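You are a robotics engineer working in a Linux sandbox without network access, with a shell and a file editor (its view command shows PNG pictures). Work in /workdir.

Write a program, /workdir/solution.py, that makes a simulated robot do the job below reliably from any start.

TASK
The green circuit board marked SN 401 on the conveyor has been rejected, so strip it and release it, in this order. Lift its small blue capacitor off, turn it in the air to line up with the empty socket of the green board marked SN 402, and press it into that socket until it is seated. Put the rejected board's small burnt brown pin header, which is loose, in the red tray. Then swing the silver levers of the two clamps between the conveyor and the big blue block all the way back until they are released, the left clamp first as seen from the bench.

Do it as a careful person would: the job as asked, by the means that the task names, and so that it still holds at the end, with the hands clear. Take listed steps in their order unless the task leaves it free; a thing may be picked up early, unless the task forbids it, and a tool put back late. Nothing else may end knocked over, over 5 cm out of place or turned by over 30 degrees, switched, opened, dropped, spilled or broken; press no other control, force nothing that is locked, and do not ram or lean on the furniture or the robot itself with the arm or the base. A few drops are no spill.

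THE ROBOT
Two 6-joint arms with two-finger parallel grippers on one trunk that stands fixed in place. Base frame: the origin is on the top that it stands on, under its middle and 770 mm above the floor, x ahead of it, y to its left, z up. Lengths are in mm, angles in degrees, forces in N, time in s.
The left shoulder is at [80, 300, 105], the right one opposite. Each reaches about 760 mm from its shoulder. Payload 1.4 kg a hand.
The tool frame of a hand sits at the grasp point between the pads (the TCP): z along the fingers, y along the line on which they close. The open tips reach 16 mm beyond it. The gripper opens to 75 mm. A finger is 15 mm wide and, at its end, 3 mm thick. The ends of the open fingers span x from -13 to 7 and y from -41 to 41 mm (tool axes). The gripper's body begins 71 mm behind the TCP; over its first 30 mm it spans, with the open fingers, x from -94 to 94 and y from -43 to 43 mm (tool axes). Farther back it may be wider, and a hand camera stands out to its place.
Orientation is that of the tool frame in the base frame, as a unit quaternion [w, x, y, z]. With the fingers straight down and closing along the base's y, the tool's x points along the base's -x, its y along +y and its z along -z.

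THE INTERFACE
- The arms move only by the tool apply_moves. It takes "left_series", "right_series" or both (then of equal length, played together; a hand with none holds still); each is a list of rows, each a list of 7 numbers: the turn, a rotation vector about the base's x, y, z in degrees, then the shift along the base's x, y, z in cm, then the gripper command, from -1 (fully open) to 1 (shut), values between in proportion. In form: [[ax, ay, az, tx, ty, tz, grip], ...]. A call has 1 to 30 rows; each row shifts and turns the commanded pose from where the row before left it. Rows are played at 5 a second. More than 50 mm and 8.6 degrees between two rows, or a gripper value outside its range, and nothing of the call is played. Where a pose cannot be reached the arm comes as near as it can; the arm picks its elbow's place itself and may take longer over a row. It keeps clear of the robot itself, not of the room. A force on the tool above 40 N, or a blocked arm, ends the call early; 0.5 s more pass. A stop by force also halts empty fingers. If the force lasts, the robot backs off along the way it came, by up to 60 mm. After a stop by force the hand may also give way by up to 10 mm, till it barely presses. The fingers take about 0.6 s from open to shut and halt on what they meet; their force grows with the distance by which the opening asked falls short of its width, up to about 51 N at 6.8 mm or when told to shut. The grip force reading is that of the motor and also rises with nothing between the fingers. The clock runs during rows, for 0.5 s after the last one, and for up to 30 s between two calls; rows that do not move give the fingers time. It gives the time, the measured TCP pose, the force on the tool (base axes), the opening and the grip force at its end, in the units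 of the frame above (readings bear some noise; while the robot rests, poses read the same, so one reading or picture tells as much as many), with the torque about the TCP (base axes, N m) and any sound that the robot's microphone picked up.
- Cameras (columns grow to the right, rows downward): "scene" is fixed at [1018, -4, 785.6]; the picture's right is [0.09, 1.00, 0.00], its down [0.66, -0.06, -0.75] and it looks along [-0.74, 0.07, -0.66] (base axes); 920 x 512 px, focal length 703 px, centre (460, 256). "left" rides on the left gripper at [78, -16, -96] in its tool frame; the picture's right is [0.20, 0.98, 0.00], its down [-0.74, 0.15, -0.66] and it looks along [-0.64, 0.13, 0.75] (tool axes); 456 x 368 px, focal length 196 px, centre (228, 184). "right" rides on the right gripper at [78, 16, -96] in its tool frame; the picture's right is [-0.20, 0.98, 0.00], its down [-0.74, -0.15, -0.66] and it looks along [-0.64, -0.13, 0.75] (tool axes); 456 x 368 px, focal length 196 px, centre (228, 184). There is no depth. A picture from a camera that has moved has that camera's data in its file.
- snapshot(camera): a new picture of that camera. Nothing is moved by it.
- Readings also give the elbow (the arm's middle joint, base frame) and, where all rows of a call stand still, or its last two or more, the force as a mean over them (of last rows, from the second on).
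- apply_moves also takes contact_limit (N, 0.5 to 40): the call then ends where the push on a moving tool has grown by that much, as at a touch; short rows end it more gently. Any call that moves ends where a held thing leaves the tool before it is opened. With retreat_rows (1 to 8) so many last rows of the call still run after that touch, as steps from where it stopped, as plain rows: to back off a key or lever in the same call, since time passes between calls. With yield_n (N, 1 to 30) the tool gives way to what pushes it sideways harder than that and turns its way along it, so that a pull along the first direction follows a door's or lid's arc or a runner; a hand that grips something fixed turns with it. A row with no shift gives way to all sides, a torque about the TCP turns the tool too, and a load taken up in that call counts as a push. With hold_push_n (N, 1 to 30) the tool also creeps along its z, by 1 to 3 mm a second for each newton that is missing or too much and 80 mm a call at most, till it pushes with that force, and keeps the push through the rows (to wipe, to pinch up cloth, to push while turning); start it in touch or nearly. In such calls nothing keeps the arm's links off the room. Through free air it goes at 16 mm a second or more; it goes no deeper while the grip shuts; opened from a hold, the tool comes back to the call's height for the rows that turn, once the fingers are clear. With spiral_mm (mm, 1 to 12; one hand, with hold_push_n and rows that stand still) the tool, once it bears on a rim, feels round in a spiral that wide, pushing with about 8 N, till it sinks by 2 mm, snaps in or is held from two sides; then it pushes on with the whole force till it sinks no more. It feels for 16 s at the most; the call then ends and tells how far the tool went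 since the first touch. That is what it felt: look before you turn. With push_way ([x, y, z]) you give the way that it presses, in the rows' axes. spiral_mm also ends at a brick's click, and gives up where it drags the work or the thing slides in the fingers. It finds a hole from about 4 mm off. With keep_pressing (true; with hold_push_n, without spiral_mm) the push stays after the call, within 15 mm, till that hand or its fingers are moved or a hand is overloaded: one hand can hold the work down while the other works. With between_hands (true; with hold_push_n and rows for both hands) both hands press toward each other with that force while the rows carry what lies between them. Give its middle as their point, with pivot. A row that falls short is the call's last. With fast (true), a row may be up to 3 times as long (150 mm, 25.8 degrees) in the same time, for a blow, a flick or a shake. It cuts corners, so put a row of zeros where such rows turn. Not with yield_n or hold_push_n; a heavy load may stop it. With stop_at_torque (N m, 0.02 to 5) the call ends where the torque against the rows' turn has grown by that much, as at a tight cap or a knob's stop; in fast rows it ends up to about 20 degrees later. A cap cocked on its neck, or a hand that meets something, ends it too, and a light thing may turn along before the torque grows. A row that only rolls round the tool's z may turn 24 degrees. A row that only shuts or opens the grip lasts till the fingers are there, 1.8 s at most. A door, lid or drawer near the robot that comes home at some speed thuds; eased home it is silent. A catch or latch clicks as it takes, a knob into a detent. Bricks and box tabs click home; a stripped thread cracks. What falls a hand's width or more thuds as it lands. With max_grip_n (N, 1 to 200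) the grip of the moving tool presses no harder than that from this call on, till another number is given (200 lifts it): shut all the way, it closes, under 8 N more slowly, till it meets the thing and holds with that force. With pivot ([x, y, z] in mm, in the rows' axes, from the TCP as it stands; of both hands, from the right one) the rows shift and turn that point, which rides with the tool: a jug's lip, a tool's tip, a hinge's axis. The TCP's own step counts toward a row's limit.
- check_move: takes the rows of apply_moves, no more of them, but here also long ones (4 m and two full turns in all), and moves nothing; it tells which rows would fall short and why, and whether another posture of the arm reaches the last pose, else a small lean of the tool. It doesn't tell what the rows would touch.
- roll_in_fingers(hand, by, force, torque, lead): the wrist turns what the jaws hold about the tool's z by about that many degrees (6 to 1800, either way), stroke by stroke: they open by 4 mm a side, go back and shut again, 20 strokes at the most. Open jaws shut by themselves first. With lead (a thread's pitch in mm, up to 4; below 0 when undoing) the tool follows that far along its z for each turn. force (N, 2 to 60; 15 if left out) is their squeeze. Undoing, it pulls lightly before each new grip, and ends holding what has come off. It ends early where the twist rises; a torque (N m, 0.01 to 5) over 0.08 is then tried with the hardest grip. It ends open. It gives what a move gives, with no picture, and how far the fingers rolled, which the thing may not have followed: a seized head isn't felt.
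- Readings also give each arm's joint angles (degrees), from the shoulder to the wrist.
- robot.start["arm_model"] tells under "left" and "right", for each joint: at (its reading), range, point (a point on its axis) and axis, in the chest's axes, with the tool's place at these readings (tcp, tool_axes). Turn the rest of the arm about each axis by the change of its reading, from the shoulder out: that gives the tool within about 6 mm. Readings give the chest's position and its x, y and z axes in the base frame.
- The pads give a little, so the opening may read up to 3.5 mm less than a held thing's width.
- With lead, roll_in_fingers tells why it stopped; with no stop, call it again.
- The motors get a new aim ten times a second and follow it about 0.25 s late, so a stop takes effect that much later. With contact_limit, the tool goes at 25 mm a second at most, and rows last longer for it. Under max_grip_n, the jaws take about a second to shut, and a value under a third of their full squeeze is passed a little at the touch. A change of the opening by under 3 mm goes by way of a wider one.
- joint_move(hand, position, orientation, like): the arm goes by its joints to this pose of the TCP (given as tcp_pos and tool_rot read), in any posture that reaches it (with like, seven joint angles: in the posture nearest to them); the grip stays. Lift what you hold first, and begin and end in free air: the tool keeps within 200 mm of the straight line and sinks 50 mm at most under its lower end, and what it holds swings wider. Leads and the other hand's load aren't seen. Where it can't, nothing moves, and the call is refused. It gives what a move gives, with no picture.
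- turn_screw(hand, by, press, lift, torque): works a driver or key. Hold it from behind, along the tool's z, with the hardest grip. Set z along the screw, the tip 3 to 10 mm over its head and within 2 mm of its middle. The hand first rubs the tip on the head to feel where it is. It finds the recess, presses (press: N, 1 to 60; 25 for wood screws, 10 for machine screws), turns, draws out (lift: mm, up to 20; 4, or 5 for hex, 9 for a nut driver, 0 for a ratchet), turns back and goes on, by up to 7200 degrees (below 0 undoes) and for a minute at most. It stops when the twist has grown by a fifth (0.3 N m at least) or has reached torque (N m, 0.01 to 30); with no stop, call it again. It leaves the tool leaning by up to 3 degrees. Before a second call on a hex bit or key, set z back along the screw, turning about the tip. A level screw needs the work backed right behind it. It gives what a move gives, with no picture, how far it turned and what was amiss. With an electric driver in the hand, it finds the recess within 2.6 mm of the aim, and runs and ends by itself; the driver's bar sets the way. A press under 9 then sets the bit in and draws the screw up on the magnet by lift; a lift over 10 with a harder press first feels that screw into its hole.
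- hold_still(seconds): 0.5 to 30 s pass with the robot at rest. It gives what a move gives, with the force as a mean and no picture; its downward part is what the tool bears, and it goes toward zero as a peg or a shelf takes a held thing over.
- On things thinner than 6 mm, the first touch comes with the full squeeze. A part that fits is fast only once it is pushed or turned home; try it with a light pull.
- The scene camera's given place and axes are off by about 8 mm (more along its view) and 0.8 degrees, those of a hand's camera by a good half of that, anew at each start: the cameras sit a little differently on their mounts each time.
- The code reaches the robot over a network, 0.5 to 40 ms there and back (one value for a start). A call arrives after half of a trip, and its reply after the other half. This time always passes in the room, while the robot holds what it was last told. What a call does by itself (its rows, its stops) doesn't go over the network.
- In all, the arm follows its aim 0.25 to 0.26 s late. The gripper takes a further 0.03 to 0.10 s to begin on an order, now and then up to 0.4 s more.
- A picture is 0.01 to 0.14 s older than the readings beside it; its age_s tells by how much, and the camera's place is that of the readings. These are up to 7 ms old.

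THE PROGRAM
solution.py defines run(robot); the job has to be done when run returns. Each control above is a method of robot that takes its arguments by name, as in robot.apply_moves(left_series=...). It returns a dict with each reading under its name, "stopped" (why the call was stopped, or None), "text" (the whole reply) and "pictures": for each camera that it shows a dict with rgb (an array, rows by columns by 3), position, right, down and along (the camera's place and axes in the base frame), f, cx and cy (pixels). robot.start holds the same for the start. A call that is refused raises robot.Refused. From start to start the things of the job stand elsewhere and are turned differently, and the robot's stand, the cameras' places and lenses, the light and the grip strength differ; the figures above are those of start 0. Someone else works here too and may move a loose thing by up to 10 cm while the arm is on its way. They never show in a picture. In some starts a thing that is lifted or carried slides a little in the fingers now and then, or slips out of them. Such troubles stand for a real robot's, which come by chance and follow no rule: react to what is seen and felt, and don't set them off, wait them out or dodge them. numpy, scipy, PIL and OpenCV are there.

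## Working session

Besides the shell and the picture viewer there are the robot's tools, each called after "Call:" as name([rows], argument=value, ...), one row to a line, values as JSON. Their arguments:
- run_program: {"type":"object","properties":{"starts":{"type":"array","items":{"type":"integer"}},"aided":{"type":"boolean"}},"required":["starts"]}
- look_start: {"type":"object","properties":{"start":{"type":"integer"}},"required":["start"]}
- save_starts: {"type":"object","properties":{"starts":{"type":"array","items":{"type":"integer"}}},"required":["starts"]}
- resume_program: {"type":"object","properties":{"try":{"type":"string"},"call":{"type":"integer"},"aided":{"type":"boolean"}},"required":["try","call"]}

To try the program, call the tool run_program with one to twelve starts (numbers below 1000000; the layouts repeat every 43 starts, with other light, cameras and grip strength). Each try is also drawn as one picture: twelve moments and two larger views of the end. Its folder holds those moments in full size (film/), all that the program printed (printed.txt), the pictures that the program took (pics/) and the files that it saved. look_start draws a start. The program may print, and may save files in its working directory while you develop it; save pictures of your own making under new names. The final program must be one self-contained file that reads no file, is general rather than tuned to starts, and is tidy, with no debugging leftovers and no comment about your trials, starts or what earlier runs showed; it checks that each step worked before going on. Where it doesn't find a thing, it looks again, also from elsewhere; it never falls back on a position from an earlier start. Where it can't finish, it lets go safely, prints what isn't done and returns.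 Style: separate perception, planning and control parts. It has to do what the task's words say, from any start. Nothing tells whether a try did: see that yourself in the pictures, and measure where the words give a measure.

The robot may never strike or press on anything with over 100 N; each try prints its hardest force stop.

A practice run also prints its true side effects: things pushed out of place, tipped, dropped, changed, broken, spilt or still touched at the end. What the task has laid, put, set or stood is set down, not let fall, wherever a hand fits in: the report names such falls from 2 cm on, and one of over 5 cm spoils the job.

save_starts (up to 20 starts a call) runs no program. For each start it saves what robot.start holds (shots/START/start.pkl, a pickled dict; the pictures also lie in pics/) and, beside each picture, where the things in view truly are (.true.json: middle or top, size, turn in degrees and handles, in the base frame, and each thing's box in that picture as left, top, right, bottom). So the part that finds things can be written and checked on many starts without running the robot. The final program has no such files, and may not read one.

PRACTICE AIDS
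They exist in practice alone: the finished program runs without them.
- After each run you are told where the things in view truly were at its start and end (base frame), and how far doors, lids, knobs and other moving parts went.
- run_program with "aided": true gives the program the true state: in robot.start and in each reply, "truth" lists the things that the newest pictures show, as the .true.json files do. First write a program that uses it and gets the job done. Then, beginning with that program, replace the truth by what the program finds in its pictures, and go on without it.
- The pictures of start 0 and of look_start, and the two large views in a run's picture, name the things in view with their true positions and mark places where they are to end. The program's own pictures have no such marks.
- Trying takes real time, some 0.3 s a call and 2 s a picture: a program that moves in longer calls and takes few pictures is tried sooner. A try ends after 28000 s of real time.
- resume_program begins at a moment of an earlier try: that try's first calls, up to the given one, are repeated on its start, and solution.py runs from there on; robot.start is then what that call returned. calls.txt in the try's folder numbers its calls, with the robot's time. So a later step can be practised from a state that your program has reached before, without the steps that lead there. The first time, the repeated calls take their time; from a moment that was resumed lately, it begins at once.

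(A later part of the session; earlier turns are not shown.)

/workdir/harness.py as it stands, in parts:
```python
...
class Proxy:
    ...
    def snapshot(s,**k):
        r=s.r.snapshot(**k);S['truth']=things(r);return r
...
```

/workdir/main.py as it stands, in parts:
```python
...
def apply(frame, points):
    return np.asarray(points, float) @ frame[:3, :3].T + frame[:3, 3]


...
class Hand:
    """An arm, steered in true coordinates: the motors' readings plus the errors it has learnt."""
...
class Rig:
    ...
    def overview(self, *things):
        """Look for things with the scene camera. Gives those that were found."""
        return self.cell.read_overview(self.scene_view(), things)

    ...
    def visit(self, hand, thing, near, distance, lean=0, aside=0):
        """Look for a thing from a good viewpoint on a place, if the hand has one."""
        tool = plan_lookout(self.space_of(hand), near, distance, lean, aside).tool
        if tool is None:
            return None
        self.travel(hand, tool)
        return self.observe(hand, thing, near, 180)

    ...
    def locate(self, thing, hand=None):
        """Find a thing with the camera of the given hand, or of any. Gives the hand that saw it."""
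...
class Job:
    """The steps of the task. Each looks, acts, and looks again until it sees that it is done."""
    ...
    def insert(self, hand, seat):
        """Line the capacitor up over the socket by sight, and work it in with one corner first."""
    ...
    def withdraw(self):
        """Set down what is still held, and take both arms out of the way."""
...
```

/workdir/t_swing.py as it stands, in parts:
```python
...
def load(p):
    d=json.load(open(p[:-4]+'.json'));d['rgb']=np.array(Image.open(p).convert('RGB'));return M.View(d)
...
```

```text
truly, at the start (base frame, mm): blue capacitor middle [524.0, 74.0, 174.0], turned -48.0 degrees; board SN 402 socket top [195.0, 10.0, 2.0], turned -110.0 degrees; burnt pin header middle [495.0, 74.0, 162.0], turned -90.0 degrees; reject tray middle [246.0, -212.0, 16.0], turned 81.0 degrees; left swing clamp middle [594.0, 137.0, 199.0], turned to 58.0 degrees (shut 0.0, open 58.0); right swing clamp middle [594.0, 9.0, 198.0], turned to 58.0 degrees (shut 0.0, open 58.0); board carrier middle [524.0, -426.0, 156.0], turned -90.0 degrees; left clamp piston middle [568.0, 142.0, 169.0], slid to 1.6 (shut 0.0, open 4.0); small pin header middle [625.0, -358.0, 165.0], turned -115.0 degrees; lamp switch middle [280.0, -495.0, 65.0], turned to 0.0 degrees (shut 0.0, open 90.0); small pin header middle [628.0, -382.0, 165.0], turned -68.0 degrees; circuit board middle [524.0, 74.0, 159.0], turned -90.0 degrees; board carrier middle [524.0, 74.0, 156.0], turned -90.0 degrees; small pin header middle [631.0, -406.0, 165.0], turned -71.0 degrees; small pin header middle [654.0, -362.0, 165.0], turned -77.0 degrees; small pin header middle [657.0, -386.0, 165.0], turned -80.0 degrees
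truly, at the end (base frame, mm): blue capacitor middle [198.0, 1.0, 13.0], turned -110.0 degrees; board SN 402 socket top [198.0, 1.0, 2.0], turned -109.0 degrees; burnt pin header middle [246.0, -215.0, 10.0], turned 170.0 degrees; reject tray middle [246.0, -212.0, 16.0], turned 81.0 degrees; left swing clamp middle [614.0, 151.0, 199.0], turned to -0.0 degrees (shut 0.0, open 58.0); right swing clamp middle [614.0, 23.0, 198.0], turned to -0.0 degrees (shut 0.0, open 58.0); reverse button middle [195.0, -570.0, 60.0], slid to -0.0 (shut 0.0, open 3.0); stop button middle [195.0, -630.0, 60.0], slid to -0.0 (shut 0.0, open 3.0); main switch middle [205.0, -495.0, 65.0], turned to 90.0 degrees (shut 0.0, open 90.0); forward button middle [195.0, -690.0, 60.0], slid to -0.0 (shut 0.0, open 3.0); lamp switch middle [280.0, -495.0, 65.0], turned to 0.0 degrees (shut 0.0, open 90.0); emergency stop switch middle [215.0, -790.0, 79.0], slid to 0.0 (shut 0.0, open 8.0); board carrier middle [524.0, 609.0, 156.0], turned -90.0 degrees; board carrier middle [524.0, -426.0, 156.0], turned -90.0 degrees
truly, parts that move: left swing clamp turns from 0 (shut) to 58 (open) degrees: 58 at the start, -0 to 58 on the way, -0 at the end; right swing clamp turns from 0 (shut) to 58 (open) degrees: 58 at the start, -0 to 58 on the way, -0 at the end; left clamp piston slides from 0 (shut) to 4 (open) mm: 1.6 at the start, -0 to 1.6 on the way, -0 at the end; lamp switch turns from 0 (shut) to 90 (open) degrees: 0 at the start, 0 to 0 on the way, 0 at the end; main switch turns from 0 (shut) to 90 (open) degrees: 90 at the start, 90 to 90 on the way, 90 at the end; emergency stop switch slides from 0 (shut) to 8 (open) mm: 0 at the start, 0 to 0 on the way, 0 at the end; measure button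 slides from 0 (shut) to 3 (open) mm: -0 at the start, -0 to -0 on the way, -0 at the end; reverse button slides from 0 (shut) to 3 (open) mm: -0 at the start, -0 to -0 on the way, -0 at the end
All steps are done.

start 621: the program ran to its end; ended at 256 s after 142 calls; force stops 0; side effects: none; picture: runs/049_start621/film.png
truly, at the start (base frame, mm): blue capacitor middle [524.0, 74.0, 174.0], turned -48.0 degrees; board SN 402 socket top [249.0, 73.0, 2.0], turned 77.0 degrees; burnt pin header middle [495.0, 74.0, 162.0], turned -90.0 degrees; reject tray middle [260.0, -129.0, 16.0], turned 54.0 degrees; left swing clamp middle [594.0, 137.0, 199.0], turned to 58.0 degrees (shut 0.0, open 58.0); right swing clamp middle [594.0, 9.0, 198.0], turned to 58.0 degrees (shut 0.0, open 58.0); board carrier middle [524.0, -426.0, 156.0], turned -90.0 degrees; left clamp piston middle [568.0, 142.0, 169.0], slid to 1.6 (shut 0.0, open 4.0); small pin header middle [625.0, -358.0, 165.0], turned -115.0 degrees; lamp switch middle [280.0, -495.0, 65.0], turned to 0.0 degrees (shut 0.0, open 90.0); small pin header middle [628.0, -382.0, 165.0], turned -68.0 degrees; circuit board middle [524.0, 74.0, 159.0], turned -90.0 degrees; board carrier middle [524.0, 74.0, 156.0], turned -90.0 degrees; small pin header middle [631.0, -406.0, 165.0], turned -71.0 degrees; small pin header middle [625.0, -430.0, 165.0], turned -74.0 degrees; small pin header middle [654.0, -362.0, 165.0], turned -77.0 degrees
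truly, at the end (base frame, mm): blue capacitor middle [252.0, 66.0, 13.0], turned -102.0 degrees; board SN 402 socket top [251.0, 66.0, 2.0], turned 77.0 degrees; burnt pin header middle [260.0, -132.0, 10.0], turned -125.0 degrees; reject tray middle [260.0, -129.0, 16.0], turned 54.0 degrees; left swing clamp middle [614.0, 151.0, 199.0], turned to -0.0 degrees (shut 0.0, open 58.0); right swing clamp middle [614.0, 23.0, 198.0], turned to 0.2 degrees (shut 0.0, open 58.0); reverse button middle [195.0, -570.0, 60.0], slid to -0.0 (shut 0.0, open 3.0); stop button middle [195.0, -630.0, 60.0], slid to -0.0 (shut 0.0, open 3.0); main switch middle [205.0, -495.0, 65.0], turned to 90.0 degrees (shut 0.0, open 90.0); forward button middle [195.0, -690.0, 60.0], slid to -0.0 (shut 0.0, open 3.0); lamp switch middle [280.0, -495.0, 65.0], turned to 0.0 degrees (shut 0.0, open 90.0); emergency stop switch middle [215.0, -790.0, 79.0], slid to 0.0 (shut 0.0, open 8.0); measure button middle [-43.0, -640.0, 41.0], slid to -0.0 (shut 0.0, open 3.0); board carrier middle [524.0, -426.0, 156.0], turned -90.0 degrees
truly, parts that move: left swing clamp turns from 0 (shut) to 58 (open) degrees: 58 at the start, -0 to 58 on the way, -0 at the end; right swing clamp turns from 0 (shut) to 58 (open) degrees: 58 at the start, 0.1 to 58 on the way, 0.2 at the end; left clamp piston slides from 0 (shut) to 4 (open) mm: 1.6 at the start, -0 to 1.6 on the way, -0 at the end; lamp switch turns from 0 (shut) to 90 (open) degrees: 0 at the start, 0 to 0 on the way, 0 at the end; main switch turns from 0 (shut) to 90 (open) degrees: 90 at the start, 90 to 90 on the way, 90 at the end; reverse button slides from 0 (shut) to 3 (open) mm: -0 at the start, -0 to -0 on the way, -0 at the end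; stop button slides from 0 (shut) to 3 (open) mm: -0 at the start, -0 to -0 on the way, -0 at the end; forward button slides from 0 (shut) to 3 (open) mm: -0 at the start, -0 to -0 on the way, -0 at the end
All steps are done.
```

```bash
cd /workdir; python - <<'EOF'
import pickle,glob,sys
sys.path.insert(0,'/workdir')
import main
n=0
for f in sorted(glob.glob('runs/03[2-5]_*/log.pkl')):
    try: L=pickle.load(open(f,'rb'))
    except Exception as e: print(f,e); continue
    out={}
    for e in L:
        T=e.get('truth') or []
        d={t['name']:t for t in T}
        for s in ('left','right'):
            p=d.get(s+' clamp piston'); c=d.get(s+' swing clamp')
            if p: out.setdefault(s,set()).add((tuple(p.get('centre') or p.get('middle') or []),p.get('now'),c and c.get('now')))
    print(f.split('/')[1],{k:sorted(v,key=str) for k,v in out.items()})
    n+=1
    if n==1: print([t for e in L for t in e.get('truth') or [] if 'piston' in t['name']][:1],[t for e in L for t in e.get('truth') or [] if 'swing clamp' in t['name']][:1])
    if n>7: break
EOF
ls runs/049_start615/pics | grep png | tr '\n' ' '; cat runs/049_start615/calls.txt | tail -52 | awk '{printf "%s:%s:%s ", $1,$2,substr($4,1,1)}'
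```

```text
032_start10 {'left': [((568.0, 192.0, 169.0), 1.6, 58.0), ((605.0, 226.0, 170.0), -0.0, -0.0)], 'right': [((568.0, 65.0, 169.0), 1.6, 57.9), ((568.0, 65.0, 169.0), 1.6, 58.0)]}
[{'name': 'left clamp piston', 'centre': [568.0, 192.0, 169.0], 'moves': 'slides', 'axis': [0.0, 0.0, -1.0], 'now': 1.6, 'shut_open': [0.0, 4.0]}] [{'name': 'left swing clamp', 'centre': [594.0, 187.0, 199.0], 'handles': [[634.0, 176.0, 212.0]], 'moves': 'turns', 'axis': [0.0, 0.0, 1.0], 'pivot': [617.0, 176.0, 198.0], 'now': 58.0, 'shut_open': [0.0, 58.0]}]
032_start12 {'left': [((618.0, 142.0, 169.0), 1.6, 58.0), ((654.0, 176.0, 170.0), -0.0, 0.4)], 'right': [((618.0, 15.0, 169.0), 1.6, 58.0)]}
032_start13 {'right': [((568.0, -35.0, 169.0), 1.6, 58.0)], 'left': [((568.0, 92.0, 169.0), 1.6, 58.0), ((605.0, 126.0, 170.0), -0.0, -0.0)]}
032_start14 {'left': [((618.0, 142.0, 169.0), 1.6, 58.0), ((654.0, 176.0, 170.0), -0.0, 0.0)], 'right': [((618.0, 15.0, 169.0), 1.6, 58.0)]}
032_start18 {'left': [((568.0, 142.0, 169.0), 1.6, 58.0), ((605.0, 176.0, 170.0), -0.0, -0.0)], 'right': [((568.0, 15.0, 169.0), 1.6, 58.0)]}
032_start19 {'left': [((568.0, 142.0, 169.0), 1.6, 58.0), ((604.0, 176.0, 170.0), -0.0, 0.0)], 'right': [((568.0, 15.0, 169.0), 1.6, 58.0)]}
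033_start21 {'left': [((568.0, 192.0, 169.0), 1.6, 58.0), ((604.0, 226.0, 170.0), -0.0, 0.0)], 'right': [((568.0, 65.0, 169.0), 1.6, 58.0)]}
033_start22 {'left': [((568.0, 142.0, 169.0), 1.6, 58.0), ((605.0, 176.0, 170.0), -0.0, -0.0)], 'right': [((568.0, 15.0, 169.0), 1.6, 58.0)]}
000_left.png 000_right.png 000_scene.png 004_scene.png 009_left.png 011_left.png 014_left.png 016_left.png 019_left.png 022_left.png 025_left.png 028_left.png 032_left.png 035_left.png 037_left.png 039_left.png 048_left.png 052_left.png 064_left.png 067_left.png 069_scene.png 071_left.png 075_left.png 077_left.png 084_left.png 086_left.png 092_left.png 094_left.png 097_scene.png 100_left.png 103_left.png 105_left.png 129_scene.png 130_scene.png 133_right.png 136_right.png 138_right.png 140_right.png 143_right.png 145_right.png 147_right.png 149_right.png 153_right.png 155_right.png 172_scene.png 93:180.2:a 94:180.9:a 95:181.7:a 96:182.4:a 97:183.2:a 98:184.0:a 99:184.7:a 100:185.4:a 101:186.2:a 102:188.3:a 103:189.3:a 104:192.0:a 105:197.2:a 106:197.2:s 107:198.5:s 108:202.2:a 109:207.3:a 110:207.3:s 111:210.2:a 112:210.2:s 113:213.8:a 114:213.8:s 115:218.6:a 116:218.6:s 117:225.2:a 118:225.3:s 119:229.5:a 120:229.5:s 121:232.6:a 122:232.6:s 123:235.5:a 124:235.6:s 125:240.3:a 126:242.6:a 127:242.7:s 128:244.9:a 129:244.9:s 130:247.6:a 131:248.5:a 132:254.1:a 133:254.8:a 134:255.5:a 135:256.3:a 136:257.0:a 137:257.8:a 138:258.5:a 139:259.2:a 140:261.0:a 141:261.9:a 142:264.6:a 143:269.6:a 144:269.6:s 
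```

View /workdir/runs/049_start615/film.png

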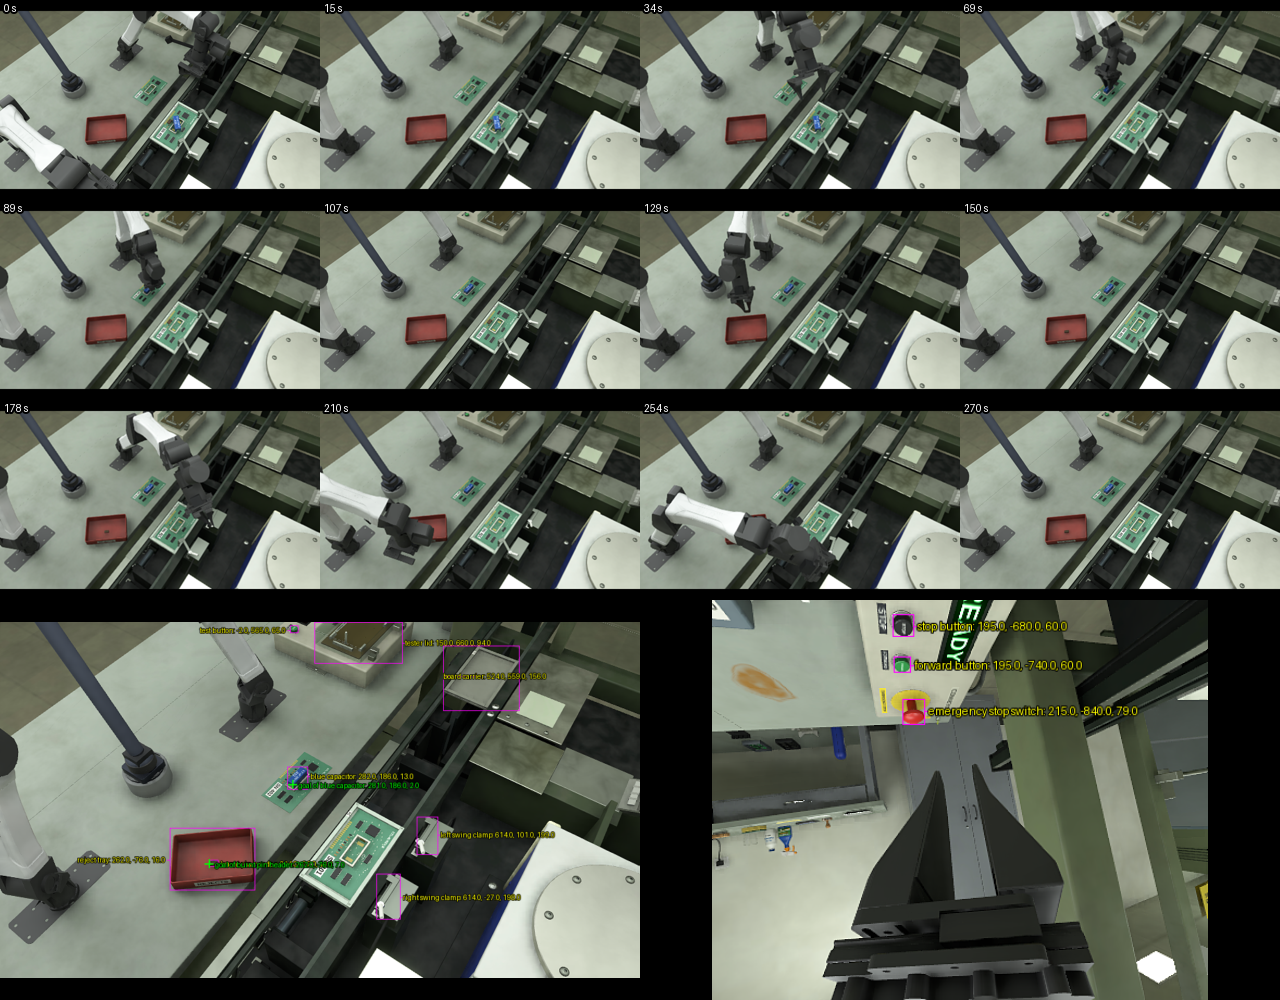

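Call:
save_starts(starts=[615,153])

```text
shots/615: start.pkl, pics/000_scene.true.json, pics/000_right.true.json, pics/000_left.true.json
shots/153: start.pkl, pics/000_scene.true.json, pics/000_right.true.json, pics/000_left.true.json
```

```bash
cd /workdir && cat > probe_piston.py <<'EOF'
import sys,os,pickle,traceback
sys.path.insert(0,'/workdir')
import numpy as np
import harness as H, main as M
def run(robot):
    n = os.getcwd().split('start')[-1]
    saved = pickle.load(open(f'/workdir/shots/{n}/start.pkl','rb'))
    p = H.Proxy(robot)
    start = dict(saved); start.update({k:v for k,v in robot.start.items() if k not in ('arm_model',)})
    start['pictures'] = {c: robot.snapshot(camera=c)['pictures'][c] for c in ('scene','left','right')}
    p.start = saved
    homes = {s: M.Hand(p, s).home for s in M.SIDES}
    p.start = start
    job = M.Job(p)
    for s,h in job.rig.hands.items():
        h.home = homes[s]; h.grip = float(max(-1,1 - 2*h.opening/75))
    def tell(tag):
        print(tag, H.S['t'], [(t['name'],t['centre'],t['now']) for t in H.S['truth'] or [] if 'clamp' in t['name']])
    try:
        job.rig.overview(M.REJECTED, M.SPARE, M.TRAY); tell('scene')
        job.cell.swings = dict(left=0.0,right=0.0)
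        for side in ('right',):
            hand = job.rig.locate(M.REJECTED, job.rig.hands[side]); tell('board '+side)
            for y in (-25, 102):
                near = M.apply(job.cell.station, [60, y, 15])
                job.rig.visit(hand, M.REJECTED, near, 90, 40); tell('near %d'%y)
    except Exception: print(traceback.format_exc()[-900:])
    job.withdraw()
EOF
cp probe_piston.py solution.py; tail -2 runs/044_start153/calls.txt
```

```text
141 252.3 s apply_moves
142 252.4 s snapshot
```

Call:
resume_program(try="049_start615", call=144, aided=true)

```text
start 615: the program ran to its end; ended at 309 s after 22 calls; force stops 0; side effects: none; picture: runs/051_start615/film.png
truly, at the start (base frame, mm): blue capacitor middle [524.0, 24.0, 174.0], turned -48.0 degrees; board SN 402 socket top [285.0, 193.0, 2.0], turned -92.0 degrees; burnt pin header middle [495.0, 24.0, 162.0], turned -90.0 degrees; reject tray middle [262.0, -76.0, 16.0], turned 41.0 degrees; left swing clamp middle [594.0, 87.0, 199.0], turned to 58.0 degrees (shut 0.0, open 58.0); right swing clamp middle [594.0, -41.0, 198.0], turned to 58.0 degrees (shut 0.0, open 58.0); circuit board middle [285.0, 193.0, 4.0], turned -92.0 degrees; board carrier middle [524.0, -476.0, 156.0], turned -90.0 degrees; board carrier middle [524.0, 559.0, 156.0], turned -90.0 degrees; circuit board middle [524.0, 24.0, 159.0], turned -90.0 degrees; board carrier middle [524.0, 24.0, 156.0], turned -90.0 degrees; tester lid middle [150.0, 660.0, 94.0], turned to -0.0 degrees (shut 0.0, open 100.0)
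truly, at the end (base frame, mm): blue capacitor middle [282.0, 186.0, 13.0], turned -92.0 degrees; board SN 402 socket top [281.0, 186.0, 2.0], turned -92.0 degrees; burnt pin header middle [264.0, -82.0, 10.0], turned -139.0 degrees; reject tray middle [262.0, -76.0, 16.0], turned 40.0 degrees; left swing clamp middle [614.0, 101.0, 199.0], turned to -0.0 degrees (shut 0.0, open 58.0); right swing clamp middle [614.0, -27.0, 198.0], turned to 0.0 degrees (shut 0.0, open 58.0); tester lid middle [150.0, 660.0, 94.0], turned to -0.0 degrees (shut 0.0, open 100.0); stop button middle [195.0, -680.0, 60.0], slid to -0.0 (shut 0.0, open 3.0); forward button middle [195.0, -740.0, 60.0], slid to -0.0 (shut 0.0, open 3.0); test button middle [-2.0, 565.0, 65.0], slid to -0.0 (shut 0.0, open 3.0); emergency stop switch middle [215.0, -840.0, 79.0], slid to 0.0 (shut 0.0, open 8.0); tester power switch middle [-5.0, 750.0, 70.0], turned to 0.0 degrees (shut 0.0, open 90.0); board carrier middle [524.0, 559.0, 156.0], turned -90.0 degrees; board tester cord middle [157.0, 886.0, 10.0]; board tester plug middle [288.0, 930.0, 95.0], turned -90.0 degrees
truly, parts that move: left swing clamp turns from 0 (shut) to 58 (open) degrees: 58 at the start, -0 to 58 on the way, -0 at the end; right swing clamp turns from 0 (shut) to 58 (open) degrees: 58 at the start, -0 to 58 on the way, 0 at the end; tester lid turns from 0 (shut) to 100 (open) degrees: -0 at the start, -0 to -0 on the way, -0 at the end; test button slides from 0 (shut) to 3 (open) mm: -0 at the start, -0 to -0 on the way, -0 at the end; tester power switch turns from 0 (shut) to 90 (open) degrees: 0 at the start, 0 to 0 on the way, 0 at the end; stop button slides from 0 (shut) to 3 (open) mm: -0 at the start, -0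 to -0 on the way, -0 at the end; forward button slides from 0 (shut) to 3 (open) mm: -0 at the start, -0 to -0 on the way, -0 at the end; emergency stop switch slides from 0 (shut) to 8 (open) mm: 0 at the start, 0 to 0 on the way, 0 at the end
scene 0 [('left swing clamp', [614.0, 101.0, 199.0], -0.0), ('right swing clamp', [614.0, -27.0, 198.0], 0.0)]
board right 297.4 [('left swing clamp', [614.0, 101.0, 199.0], -0.0), ('right swing clamp', [614.0, -27.0, 198.0], 0.0), ('right clamp piston', [604.0, -1.0, 170.0], -0.0)]
near -25 300.0 [('left swing clamp', [614.0, 101.0, 199.0], -0.0), ('right swing clamp', [614.0, -27.0, 198.0], 0.0), ('right clamp piston', [604.0, -1.0, 170.0], -0.0), ('left clamp piston', [605.0, 126.0, 170.0], -0.0)]
near 102 302.1 [('left swing clamp', [614.0, 101.0, 199.0], -0.0), ('right swing clamp', [614.0, -27.0, 198.0], 0.0), ('left clamp piston', [605.0, 126.0, 170.0], -0.0), ('right clamp piston', [604.0, -1.0, 170.0], -0.0)]
```

Call:
resume_program(try="044_start153", call=142, aided=true)

```text
start 153: the program ran to its end; ended at 285 s after 20 calls; force stops 0; side effects: none; picture: runs/052_start153/film.png
truly, at the start (base frame, mm): blue capacitor middle [524.0, 74.0, 174.0], turned -48.0 degrees; board SN 402 socket top [285.0, 16.0, 2.0], turned -53.0 degrees; burnt pin header middle [495.0, 74.0, 162.0], turned -90.0 degrees; reject tray middle [267.0, -216.0, 16.0], turned 2.0 degrees; left swing clamp middle [594.0, 137.0, 199.0], turned to 58.0 degrees (shut 0.0, open 58.0); right swing clamp middle [594.0, 9.0, 198.0], turned to 58.0 degrees (shut 0.0, open 58.0); board carrier middle [524.0, -426.0, 156.0], turned -90.0 degrees; left clamp piston middle [568.0, 142.0, 169.0], slid to 1.6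 (shut 0.0, open 4.0); small pin header middle [625.0, -358.0, 165.0], turned -115.0 degrees; lamp switch middle [280.0, -495.0, 65.0], turned to 0.0 degrees (shut 0.0, open 90.0); small pin header middle [628.0, -382.0, 165.0], turned -68.0 degrees; circuit board middle [524.0, 74.0, 159.0], turned -90.0 degrees; board carrier middle [524.0, 74.0, 156.0], turned -90.0 degrees; small pin header middle [631.0, -406.0, 165.0], turned -71.0 degrees; small pin header middle [654.0, -362.0, 165.0], turned -77.0 degrees; small pin header middle [657.0, -386.0, 165.0], turned -80.0 degrees
truly, at the end (base frame, mm): blue capacitor middle [292.0, 12.0, 13.0], turned -52.0 degrees; board SN 402 socket top [292.0, 12.0, 2.0], turned -52.0 degrees; burnt pin header middle [266.0, -223.0, 10.0], turned -176.0 degrees; reject tray middle [267.0, -216.0, 16.0], turned 2.0 degrees; left swing clamp middle [614.0, 151.0, 199.0], turned to -0.0 degrees (shut 0.0, open 58.0); right swing clamp middle [614.0, 23.0, 198.0], turned to 0.2 degrees (shut 0.0, open 58.0); reverse button middle [195.0, -570.0, 60.0], slid to -0.0 (shut 0.0, open 3.0); main switch middle [205.0, -495.0, 65.0], turned to 90.0 degrees (shut 0.0, open 90.0); stop button middle [195.0, -630.0, 60.0], slid to -0.0 (shut 0.0, open 3.0); tester lid middle [150.0, 710.0, 94.0], turned to -0.0 degrees (shut 0.0, open 100.0); lamp switch middle [280.0, -495.0, 65.0], turned to 0.0 degrees (shut 0.0, open 90.0); forward button middle [195.0, -690.0, 60.0], slid to -0.0 (shut 0.0, open 3.0); emergency stop switch middle [215.0, -790.0, 79.0], slid to 0.0 (shut 0.0, open 8.0); tester power switch middle [-5.0, 800.0, 70.0], turned to 0.0 degrees (shut 0.0, open 90.0); board carrier middle [524.0, 609.0, 156.0], turned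 -90.0 degrees; board carrier middle [524.0, -426.0, 156.0], turned -90.0 degrees
truly, parts that move: left swing clamp turns from 0 (shut) to 58 (open) degrees: 58 at the start, -0 to 58 on the way, -0 at the end; right swing clamp turns from 0 (shut) to 58 (open) degrees: 58 at the start, -0 to 58 on the way, 0.2 at the end; left clamp piston slides from 0 (shut) to 4 (open) mm: 1.6 at the start, -0 to 1.6 on the way, -0 at the end; lamp switch turns from 0 (shut) to 90 (open) degrees: 0 at the start, 0 to 0 on the way, 0 at the end; main switch turns from 0 (shut) to 90 (open) degrees: 90 at the start, 90 to 90 on the way, 90 at the end; forward button slides from 0 (shut) to 3 (open) mm: -0 at the start, -0 to -0 on the way, -0 at the end; emergency stop switch slides from 0 (shut) to 8 (open) mm: 0 at the start, 0 to 0 on the way, 0 at the end; reverse button slides from 0 (shut) to 3 (open) mm: -0 at the start, -0 to -0 on the way, -0 at the end
scene 0 [('left swing clamp', [614.0, 151.0, 199.0], -0.0), ('right swing clamp', [614.0, 23.0, 198.0], 0.2)]
board right 274.9 [('left swing clamp', [614.0, 151.0, 199.0], -0.0), ('right swing clamp', [614.0, 23.0, 198.0], 0.2), ('right clamp piston', [604.0, 49.0, 170.0], -0.0)]
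near -25 276.8 [('left swing clamp', [614.0, 151.0, 199.0], -0.0), ('right swing clamp', [614.0, 23.0, 198.0], 0.2), ('right clamp piston', [604.0, 49.0, 170.0], -0.0), ('left clamp piston', [605.0, 176.0, 170.0], -0.0)]
near 102 278.9 [('left swing clamp', [614.0, 151.0, 199.0], -0.0), ('right swing clamp', [614.0, 23.0, 198.0], 0.2), ('right clamp piston', [604.0, 49.0, 170.0], -0.0), ('left clamp piston', [605.0, 176.0, 170.0], -0.0)]
```

```bash
cd /workdir && cp main.py solution.py && cmp solution.py good_7.py; grep -n "^import\|^from\|open(\|pickle\|truth\|print(" solution.py; grep -n "#" solution.py | grep -v "=====" | cut -c1-150 | head -60; python -m pyflakes solution.py 2>&1 | head
```

```text
9:import copy
10:import itertools
11:from collections import namedtuple
12:from dataclasses import dataclass
14:import cv2
15:import numpy as np
16:from scipy.optimize import least_squares
17:from scipy.spatial.transform import Rotation
1750:                print(f"Trying again: {trouble}.")
2119:                print(f"The {hand.side} arm could not be withdrawn.")
2132:            print(f"Could not {name}: {trouble}.")
2133:            print("Not done: " + "; ".join(name for name, _ in steps[number:]) + ".")
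2136:        print("All steps are done.")
20:# Geometry
99:# Models: the shapes and colours of the things
102:# A part is a box, a line or a rod in its thing's frame. Its cue is the mix of red, green and
103:# blue that is higher inside its outline than outside.
170:# The rejected board rides on the conveyor, in line with it; the other lies on the bench, turned any way.
177:# Pale marks tell which way up a thing lies: a patch on the mark, a patch to compare it with,
178:# the normal of their face, and how many percent of the second patch are plain.
192:# The station's frame lies on the rejected board, with x pointing away from the bench. A clamp
193:# turns about its pivot there, from CLAMPED down to zero, which is released.
201:# The clamp's L-shaped arm has a pale top and dark sides; over the clamp's plate only the sides show.
208:# Perception
490:# The edges of the wide open fingers that stand out in the left hand's camera (tool frame).
496:# Cuts through a finger: their z, the x of its back, and its thickness. Its front is at x = 7.
909:# Planning
982:# The furniture, in the station's frame.
988:# Where furniture may stand as long as the station has not been found, in the base frame.
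1000:# Balls round an arm: (number of the joint frame, centre, radius). The tool's frame is number 6.
1006:# The robot does not let a wrist or hand come nearer than this to an arm's foot.
1370:# Control
1755:    # Moving a small part
1909:    # The capacitor
2016:    # The header
2028:    # The clamps
2104:    # The end
python3.13: No module named pyflakes
```

Call:
run_program(starts=[622,623,624,625,626,627,628,629,630,631,632,633])

```text
start 622: the program ran to its end; ended at 296 s after 147 calls; force stops 0; side effects: none; picture: runs/053_start622/film.png
truly, at the start (base frame, mm): blue capacitor middle [574.0, 24.0, 174.0], turned -48.0 degrees; board SN 402 socket top [253.0, 262.0, 2.0], turned 3.0 degrees; burnt pin header middle [545.0, 24.0, 162.0], turned -90.0 degrees; reject tray middle [271.0, 36.0, 16.0], turned -97.0 degrees; left swing clamp middle [644.0, 87.0, 199.0], turned to 58.0 degrees (shut 0.0, open 58.0); right swing clamp middle [644.0, -41.0, 198.0], turned to 58.0 degrees (shut 0.0, open 58.0); circuit board middle [253.0, 262.0, 4.0], turned 3.0 degrees; board carrier middle [574.0, -476.0, 156.0], turned -90.0 degrees; left clamp piston middle [618.0, 92.0, 169.0], slid to 1.6 (shut 0.0, open 4.0); board carrier middle [574.0, 559.0, 156.0], turned -90.0 degrees; circuit board middle [574.0, 24.0, 159.0], turned -90.0 degrees; board carrier middle [574.0, 24.0, 156.0], turned -90.0 degrees; right clamp piston middle [618.0, -35.0, 169.0], slid to 1.6 (shut 0.0, open 4.0); tester lid middle [200.0, 660.0, 94.0], turned to -0.0 degrees (shut 0.0, open 100.0); test button middle [48.0, 565.0, 65.0], slid to -0.0 (shut 0.0, open 3.0)
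truly, at the end (base frame, mm): blue capacitor middle [257.0, 257.0, 13.0], turned 3.0 degrees; board SN 402 socket top [257.0, 257.0, 2.0], turned 3.0 degrees; burnt pin header middle [277.0, 34.0, 10.0], turned -99.0 degrees; reject tray middle [271.0, 36.0, 16.0], turned -97.0 degrees; left swing clamp middle [664.0, 101.0, 199.0], turned to 0.3 degrees (shut 0.0, open 58.0); right swing clamp middle [664.0, -27.0, 198.0], turned to 0.2 degrees (shut 0.0, open 58.0); tester lid middle [200.0, 660.0, 94.0], turned to -0.0 degrees (shut 0.0, open 100.0); test button middle [48.0, 565.0, 65.0], slid to -0.0 (shut 0.0, open 3.0); stop button middle [245.0, -680.0, 60.0], slid to -0.0 (shut 0.0, open 3.0); forward button middle [245.0, -740.0, 60.0], slid to -0.0 (shut 0.0, open 3.0); tester power switch middle [45.0, 750.0, 70.0], turned to 0.0 degrees (shut 0.0, open 90.0); measure button middle [7.0, -690.0, 41.0], slid to -0.0 (shut 0.0, open 3.0); emergency stop switch middle [265.0, -840.0, 79.0], slid to 0.0 (shut 0.0, open 8.0); board tester cord middle [207.0, 886.0, 10.0]; board carrier middle [574.0, 559.0, 156.0], turned -90.0 degrees; circuit board middle [257.0, 257.0, 4.0], turned 3.0 degrees
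truly, parts that move: left swing clamp turns from 0 (shut) to 58 (open) degrees: 58 at the start, 0.3 to 58 on the way, 0.3 at the end; right swing clamp turns from 0 (shut) to 58 (open) degrees: 58 at the start, -0 to 58 on the way, 0.2 at the end; left clamp piston slides from 0 (shut) to 4 (open) mm: 1.6 at the start, -0 to 1.6 on the way, -0 at the end; right clamp piston slides from 0 (shut) to 4 (open) mm: 1.6 at the start, -0 to 1.6 on the way, -0 at the end; tester lid turns from 0 (shut) to 100 (open) degrees: -0 at the start, -0 to -0 on the way, -0 at the end; test button slides from 0 (shut) to 3 (open) mm: -0 at the start, -0 to -0 on the way, -0 at the end; tester power switch turns from 0 (shut) to 90 (open) degrees: 0 at the start, 0 to 0 on the way, 0 at the end; right socket contact slides from 0 (shut) to 2 (open) mm: -0 at the start, -0 to -0 on the way, -0 at the end
All steps are done.

start 623: the program ran to its end; ended at 283 s after 145 calls; force stops 0; side effects: none; picture: runs/053_start623/film.png
truly, at the start (base frame, mm): blue capacitor middle [524.0, 124.0, 174.0], turned -48.0 degrees; board SN 402 socket top [238.0, 210.0, 2.0], turned 165.0 degrees; burnt pin header middle [495.0, 124.0, 162.0], turned -90.0 degrees; reject tray middle [218.0, -137.0, 16.0], turned 22.0 degrees; left swing clamp middle [594.0, 187.0, 199.0], turned to 58.0 degrees (shut 0.0, open 58.0); right swing clamp middle [594.0, 59.0, 198.0], turned to 58.0 degrees (shut 0.0, open 58.0); board carrier middle [524.0, -376.0, 156.0], turned -90.0 degrees; lamp switch middle [280.0, -445.0, 65.0], turned to 0.0 degrees (shut 0.0, open 90.0); board carrier middle [524.0, 124.0, 156.0], turned -90.0 degrees; circuit board middle [524.0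, 124.0, 159.0], turned -90.0 degrees; circuit board middle [238.0, 210.0, 4.0], turned 165.0 degrees; small pin header middle [625.0, -308.0, 165.0], turned -115.0 degrees; small pin header middle [628.0, -332.0, 165.0], turned -68.0 degrees; small pin header middle [631.0, -356.0, 165.0], turned -71.0 degrees; small pin header middle [625.0, -380.0, 165.0], turned -74.0 degrees; main switch middle [205.0, -445.0, 65.0], turned to 90.0 degrees (shut 0.0, open 90.0)
truly, at the end (base frame, mm): blue capacitor middle [243.0, 205.0, 13.0], turned -16.0 degrees; board SN 402 socket top [243.0, 204.0, 2.0], turned 164.0 degrees; burnt pin header middle [218.0, -142.0, 10.0], turned -163.0 degrees; reject tray middle [218.0, -137.0, 16.0], turned 21.0 degrees; left swing clamp middle [614.0, 201.0, 199.0], turned to -0.0 degrees (shut 0.0, open 58.0); right swing clamp middle [614.0, 73.0, 198.0], turned to -0.0 degrees (shut 0.0, open 58.0); stop button middle [195.0, -580.0, 60.0], slid to -0.0 (shut 0.0, open 3.0); reverse button middle [195.0, -520.0, 60.0], slid to -0.0 (shut 0.0, open 3.0); main switch middle [205.0, -445.0, 65.0], turned to 90.0 degrees (shut 0.0, open 90.0); emergency stop switch middle [215.0, -740.0, 79.0], slid to 0.0 (shut 0.0, open 8.0); lamp switch middle [280.0, -445.0, 65.0], turned to 0.0 degrees (shut 0.0, open 90.0); board carrier middle [524.0, -376.0, 156.0], turned -90.0 degrees
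truly, parts that move: left swing clamp turns from 0 (shut) to 58 (open) degrees: 58 at the start, -0 to 58 on the way, -0 at the end; right swing clamp turns from 0 (shut) to 58 (open) degrees: 58 at the start, 0 to 58 on the way, -0 at the end; lamp switch turns from 0 (shut) to 90 (open) degrees: 0 at the start, 0 to 0 on the way, 0 at the end; main switch turns from 0 (shut) to 90 (open) degrees: 90 at the start, 90 to 90 on the way, 90 at the end; stop button slides from 0 (shut) to 3 (open) mm: -0 at the start, -0 to -0 on the way, -0 at the end; reverse button slides from 0 (shut) to 3 (open) mm: -0 at the start, -0 to -0 on the way, -0 at the end; left socket contact slides from 0 (shut) to 2 (open) mm: -0 at the start, -0 to -0 on the way, -0 at the end; forward button slides from 0 (shut) to 3 (open) mm: -0 at the start, -0 to -0 on the way, -0 at the end
All steps are done.

start 624: the program ran to its end; ended at 273 s after 137 calls; force stops 0; side effects: none; picture: runs/053_start624/film.png
truly, at the start (base frame, mm): blue capacitor middle [524.0, 74.0, 174.0], turned -48.0 degrees; board SN 402 socket top [227.0, 223.0, 2.0], turned 7.0 degrees; burnt pin header middle [495.0, 74.0, 162.0], turned -90.0 degrees; reject tray middle [209.0, -93.0, 16.0], turned -16.0 degrees; left swing clamp middle [594.0, 137.0, 199.0], turned to 58.0 degrees (shut 0.0, open 58.0); right swing clamp middle [594.0, 9.0, 198.0], turned to 58.0 degrees (shut 0.0, open 58.0); board carrier middle [524.0, -426.0, 156.0], turned -90.0 degrees; circuit board middle [227.0, 223.0, 4.0], turned 7.0 degrees; left clamp piston middle [568.0, 142.0, 169.0], slid to 1.6 (shut 0.0, open 4.0); lamp switch middle [280.0, -495.0, 65.0], turned to 0.0 degrees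 (shut 0.0, open 90.0); circuit board middle [524.0, 74.0, 159.0], turned -90.0 degrees; board carrier middle [524.0, 74.0, 156.0], turned -90.0 degrees; main switch middle [205.0, -495.0, 65.0], turned to 90.0 degrees (shut 0.0, open 90.0); board carrier middle [524.0, 609.0, 156.0], turned -90.0 degrees
truly, at the end (base frame, mm): blue capacitor middle [233.0, 220.0, 13.0], turned 7.0 degrees; board SN 402 socket top [233.0, 220.0, 2.0], turned 7.0 degrees; burnt pin header middle [210.0, -96.0, 10.0], turned -168.0 degrees; reject tray middle [209.0, -93.0, 16.0], turned -16.0 degrees; left swing clamp middle [614.0, 151.0, 199.0], turned to -0.0 degrees (shut 0.0, open 58.0); right swing clamp middle [614.0, 23.0, 198.0], turned to 0.4 degrees (shut 0.0, open 58.0); main switch middle [205.0, -495.0, 65.0], turned to 90.0 degrees (shut 0.0, open 90.0); stop button middle [195.0, -630.0, 60.0], slid to -0.0 (shut 0.0, open 3.0); tester lid middle [150.0, 710.0, 94.0], turned to -0.0 degrees (shut 0.0, open 100.0); lamp switch middle [280.0, -495.0, 65.0], turned to 0.0 degrees (shut 0.0, open 90.0); forward button middle [195.0, -690.0, 60.0], slid to -0.0 (shut 0.0, open 3.0); test button middle [-2.0, 615.0, 65.0], slid to -0.0 (shut 0.0, open 3.0); emergency stop switch middle [215.0, -790.0, 79.0], slid to 0.0 (shut 0.0, open 8.0); tester power switch middle [-5.0, 800.0, 70.0], turned to 0.0 degrees (shut 0.0, open 90.0); board carrier middle [524.0, 609.0, 156.0], turned -90.0 degrees; board carrier middle [524.0, -426.0, 156.0], turned -90.0 degrees
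truly, parts that move: left swing clamp turns from 0 (shut) to 58 (open) degrees: 58 at the start, -0 to 58 on the way, -0 at the end; right swing clamp turns from 0 (shut) to 58 (open) degrees: 58 at the start, 0.4 to 58 on the way, 0.4 at the end; left clamp piston slides from 0 (shut) to 4 (open) mm: 1.6 at the start, -0 to 1.6 on the way, -0 at the end; lamp switch turns from 0 (shut) to 90 (open) degrees: 0 at the start, 0 to 0 on the way, 0 at the end; main switch turns from 0 (shut) to 90 (open) degrees: 90 at the start, 90 to 90 on the way, 90 at the end; tester lid turns from 0 (shut) to 100 (open) degrees: -0 at the start, -0 to -0 on the way, -0 at the end; tester power switch turns from 0 (shut) to 90 (open) degrees: 0 at the start, 0 to 0 on the way, 0 at the end; test button slides from 0 (shut) to 3 (open) mm: -0 at the start, -0 to -0 on the way, -0 at the end
All steps are done.

start 625: the program ran to its end; ended at 262 s after 134 calls; force stops 0; side effects: none; picture: runs/053_start625/film.png
truly, at the start (base frame, mm): blue capacitor middle [524.0, 24.0, 174.0], turned -48.0 degrees; board SN 402 socket top [253.0, 170.0, 2.0], turned -106.0 degrees; burnt pin header middle [495.0, 24.0, 162.0], turned -90.0 degrees; reject tray middle [238.0, -342.0, 16.0], turned -76.0 degrees; left swing clamp middle [594.0, 87.0, 199.0], turned to 58.0 degrees (shut 0.0, open 58.0); right swing clamp middle [594.0, -41.0, 198.0], turned to 58.0 degrees (shut 0.0, open 58.0); board carrier middle [524.0, -476.0, 156.0], turned -90.0 degrees; circuit board middle [253.0, 170.0, 4.0], turned -106.0 degrees; left clamp piston middle [568.0, 92.0, 169.0], slid to 1.6 (shut 0.0, open 4.0); lamp switch middle [280.0, -545.0, 65.0], turned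 to 0.0 degrees (shut 0.0, open 90.0); board carrier middle [524.0, 559.0, 156.0], turned -90.0 degrees; circuit board middle [524.0, 24.0, 159.0], turned -90.0 degrees; board carrier middle [524.0, 24.0, 156.0], turned -90.0 degrees; right clamp piston middle [568.0, -35.0, 169.0], slid to 1.6 (shut 0.0, open 4.0); main switch middle [205.0, -545.0, 65.0], turned to 90.0 degrees (shut 0.0, open 90.0); reverse button middle [195.0, -620.0, 60.0], slid to -0.0 (shut 0.0, open 3.0)
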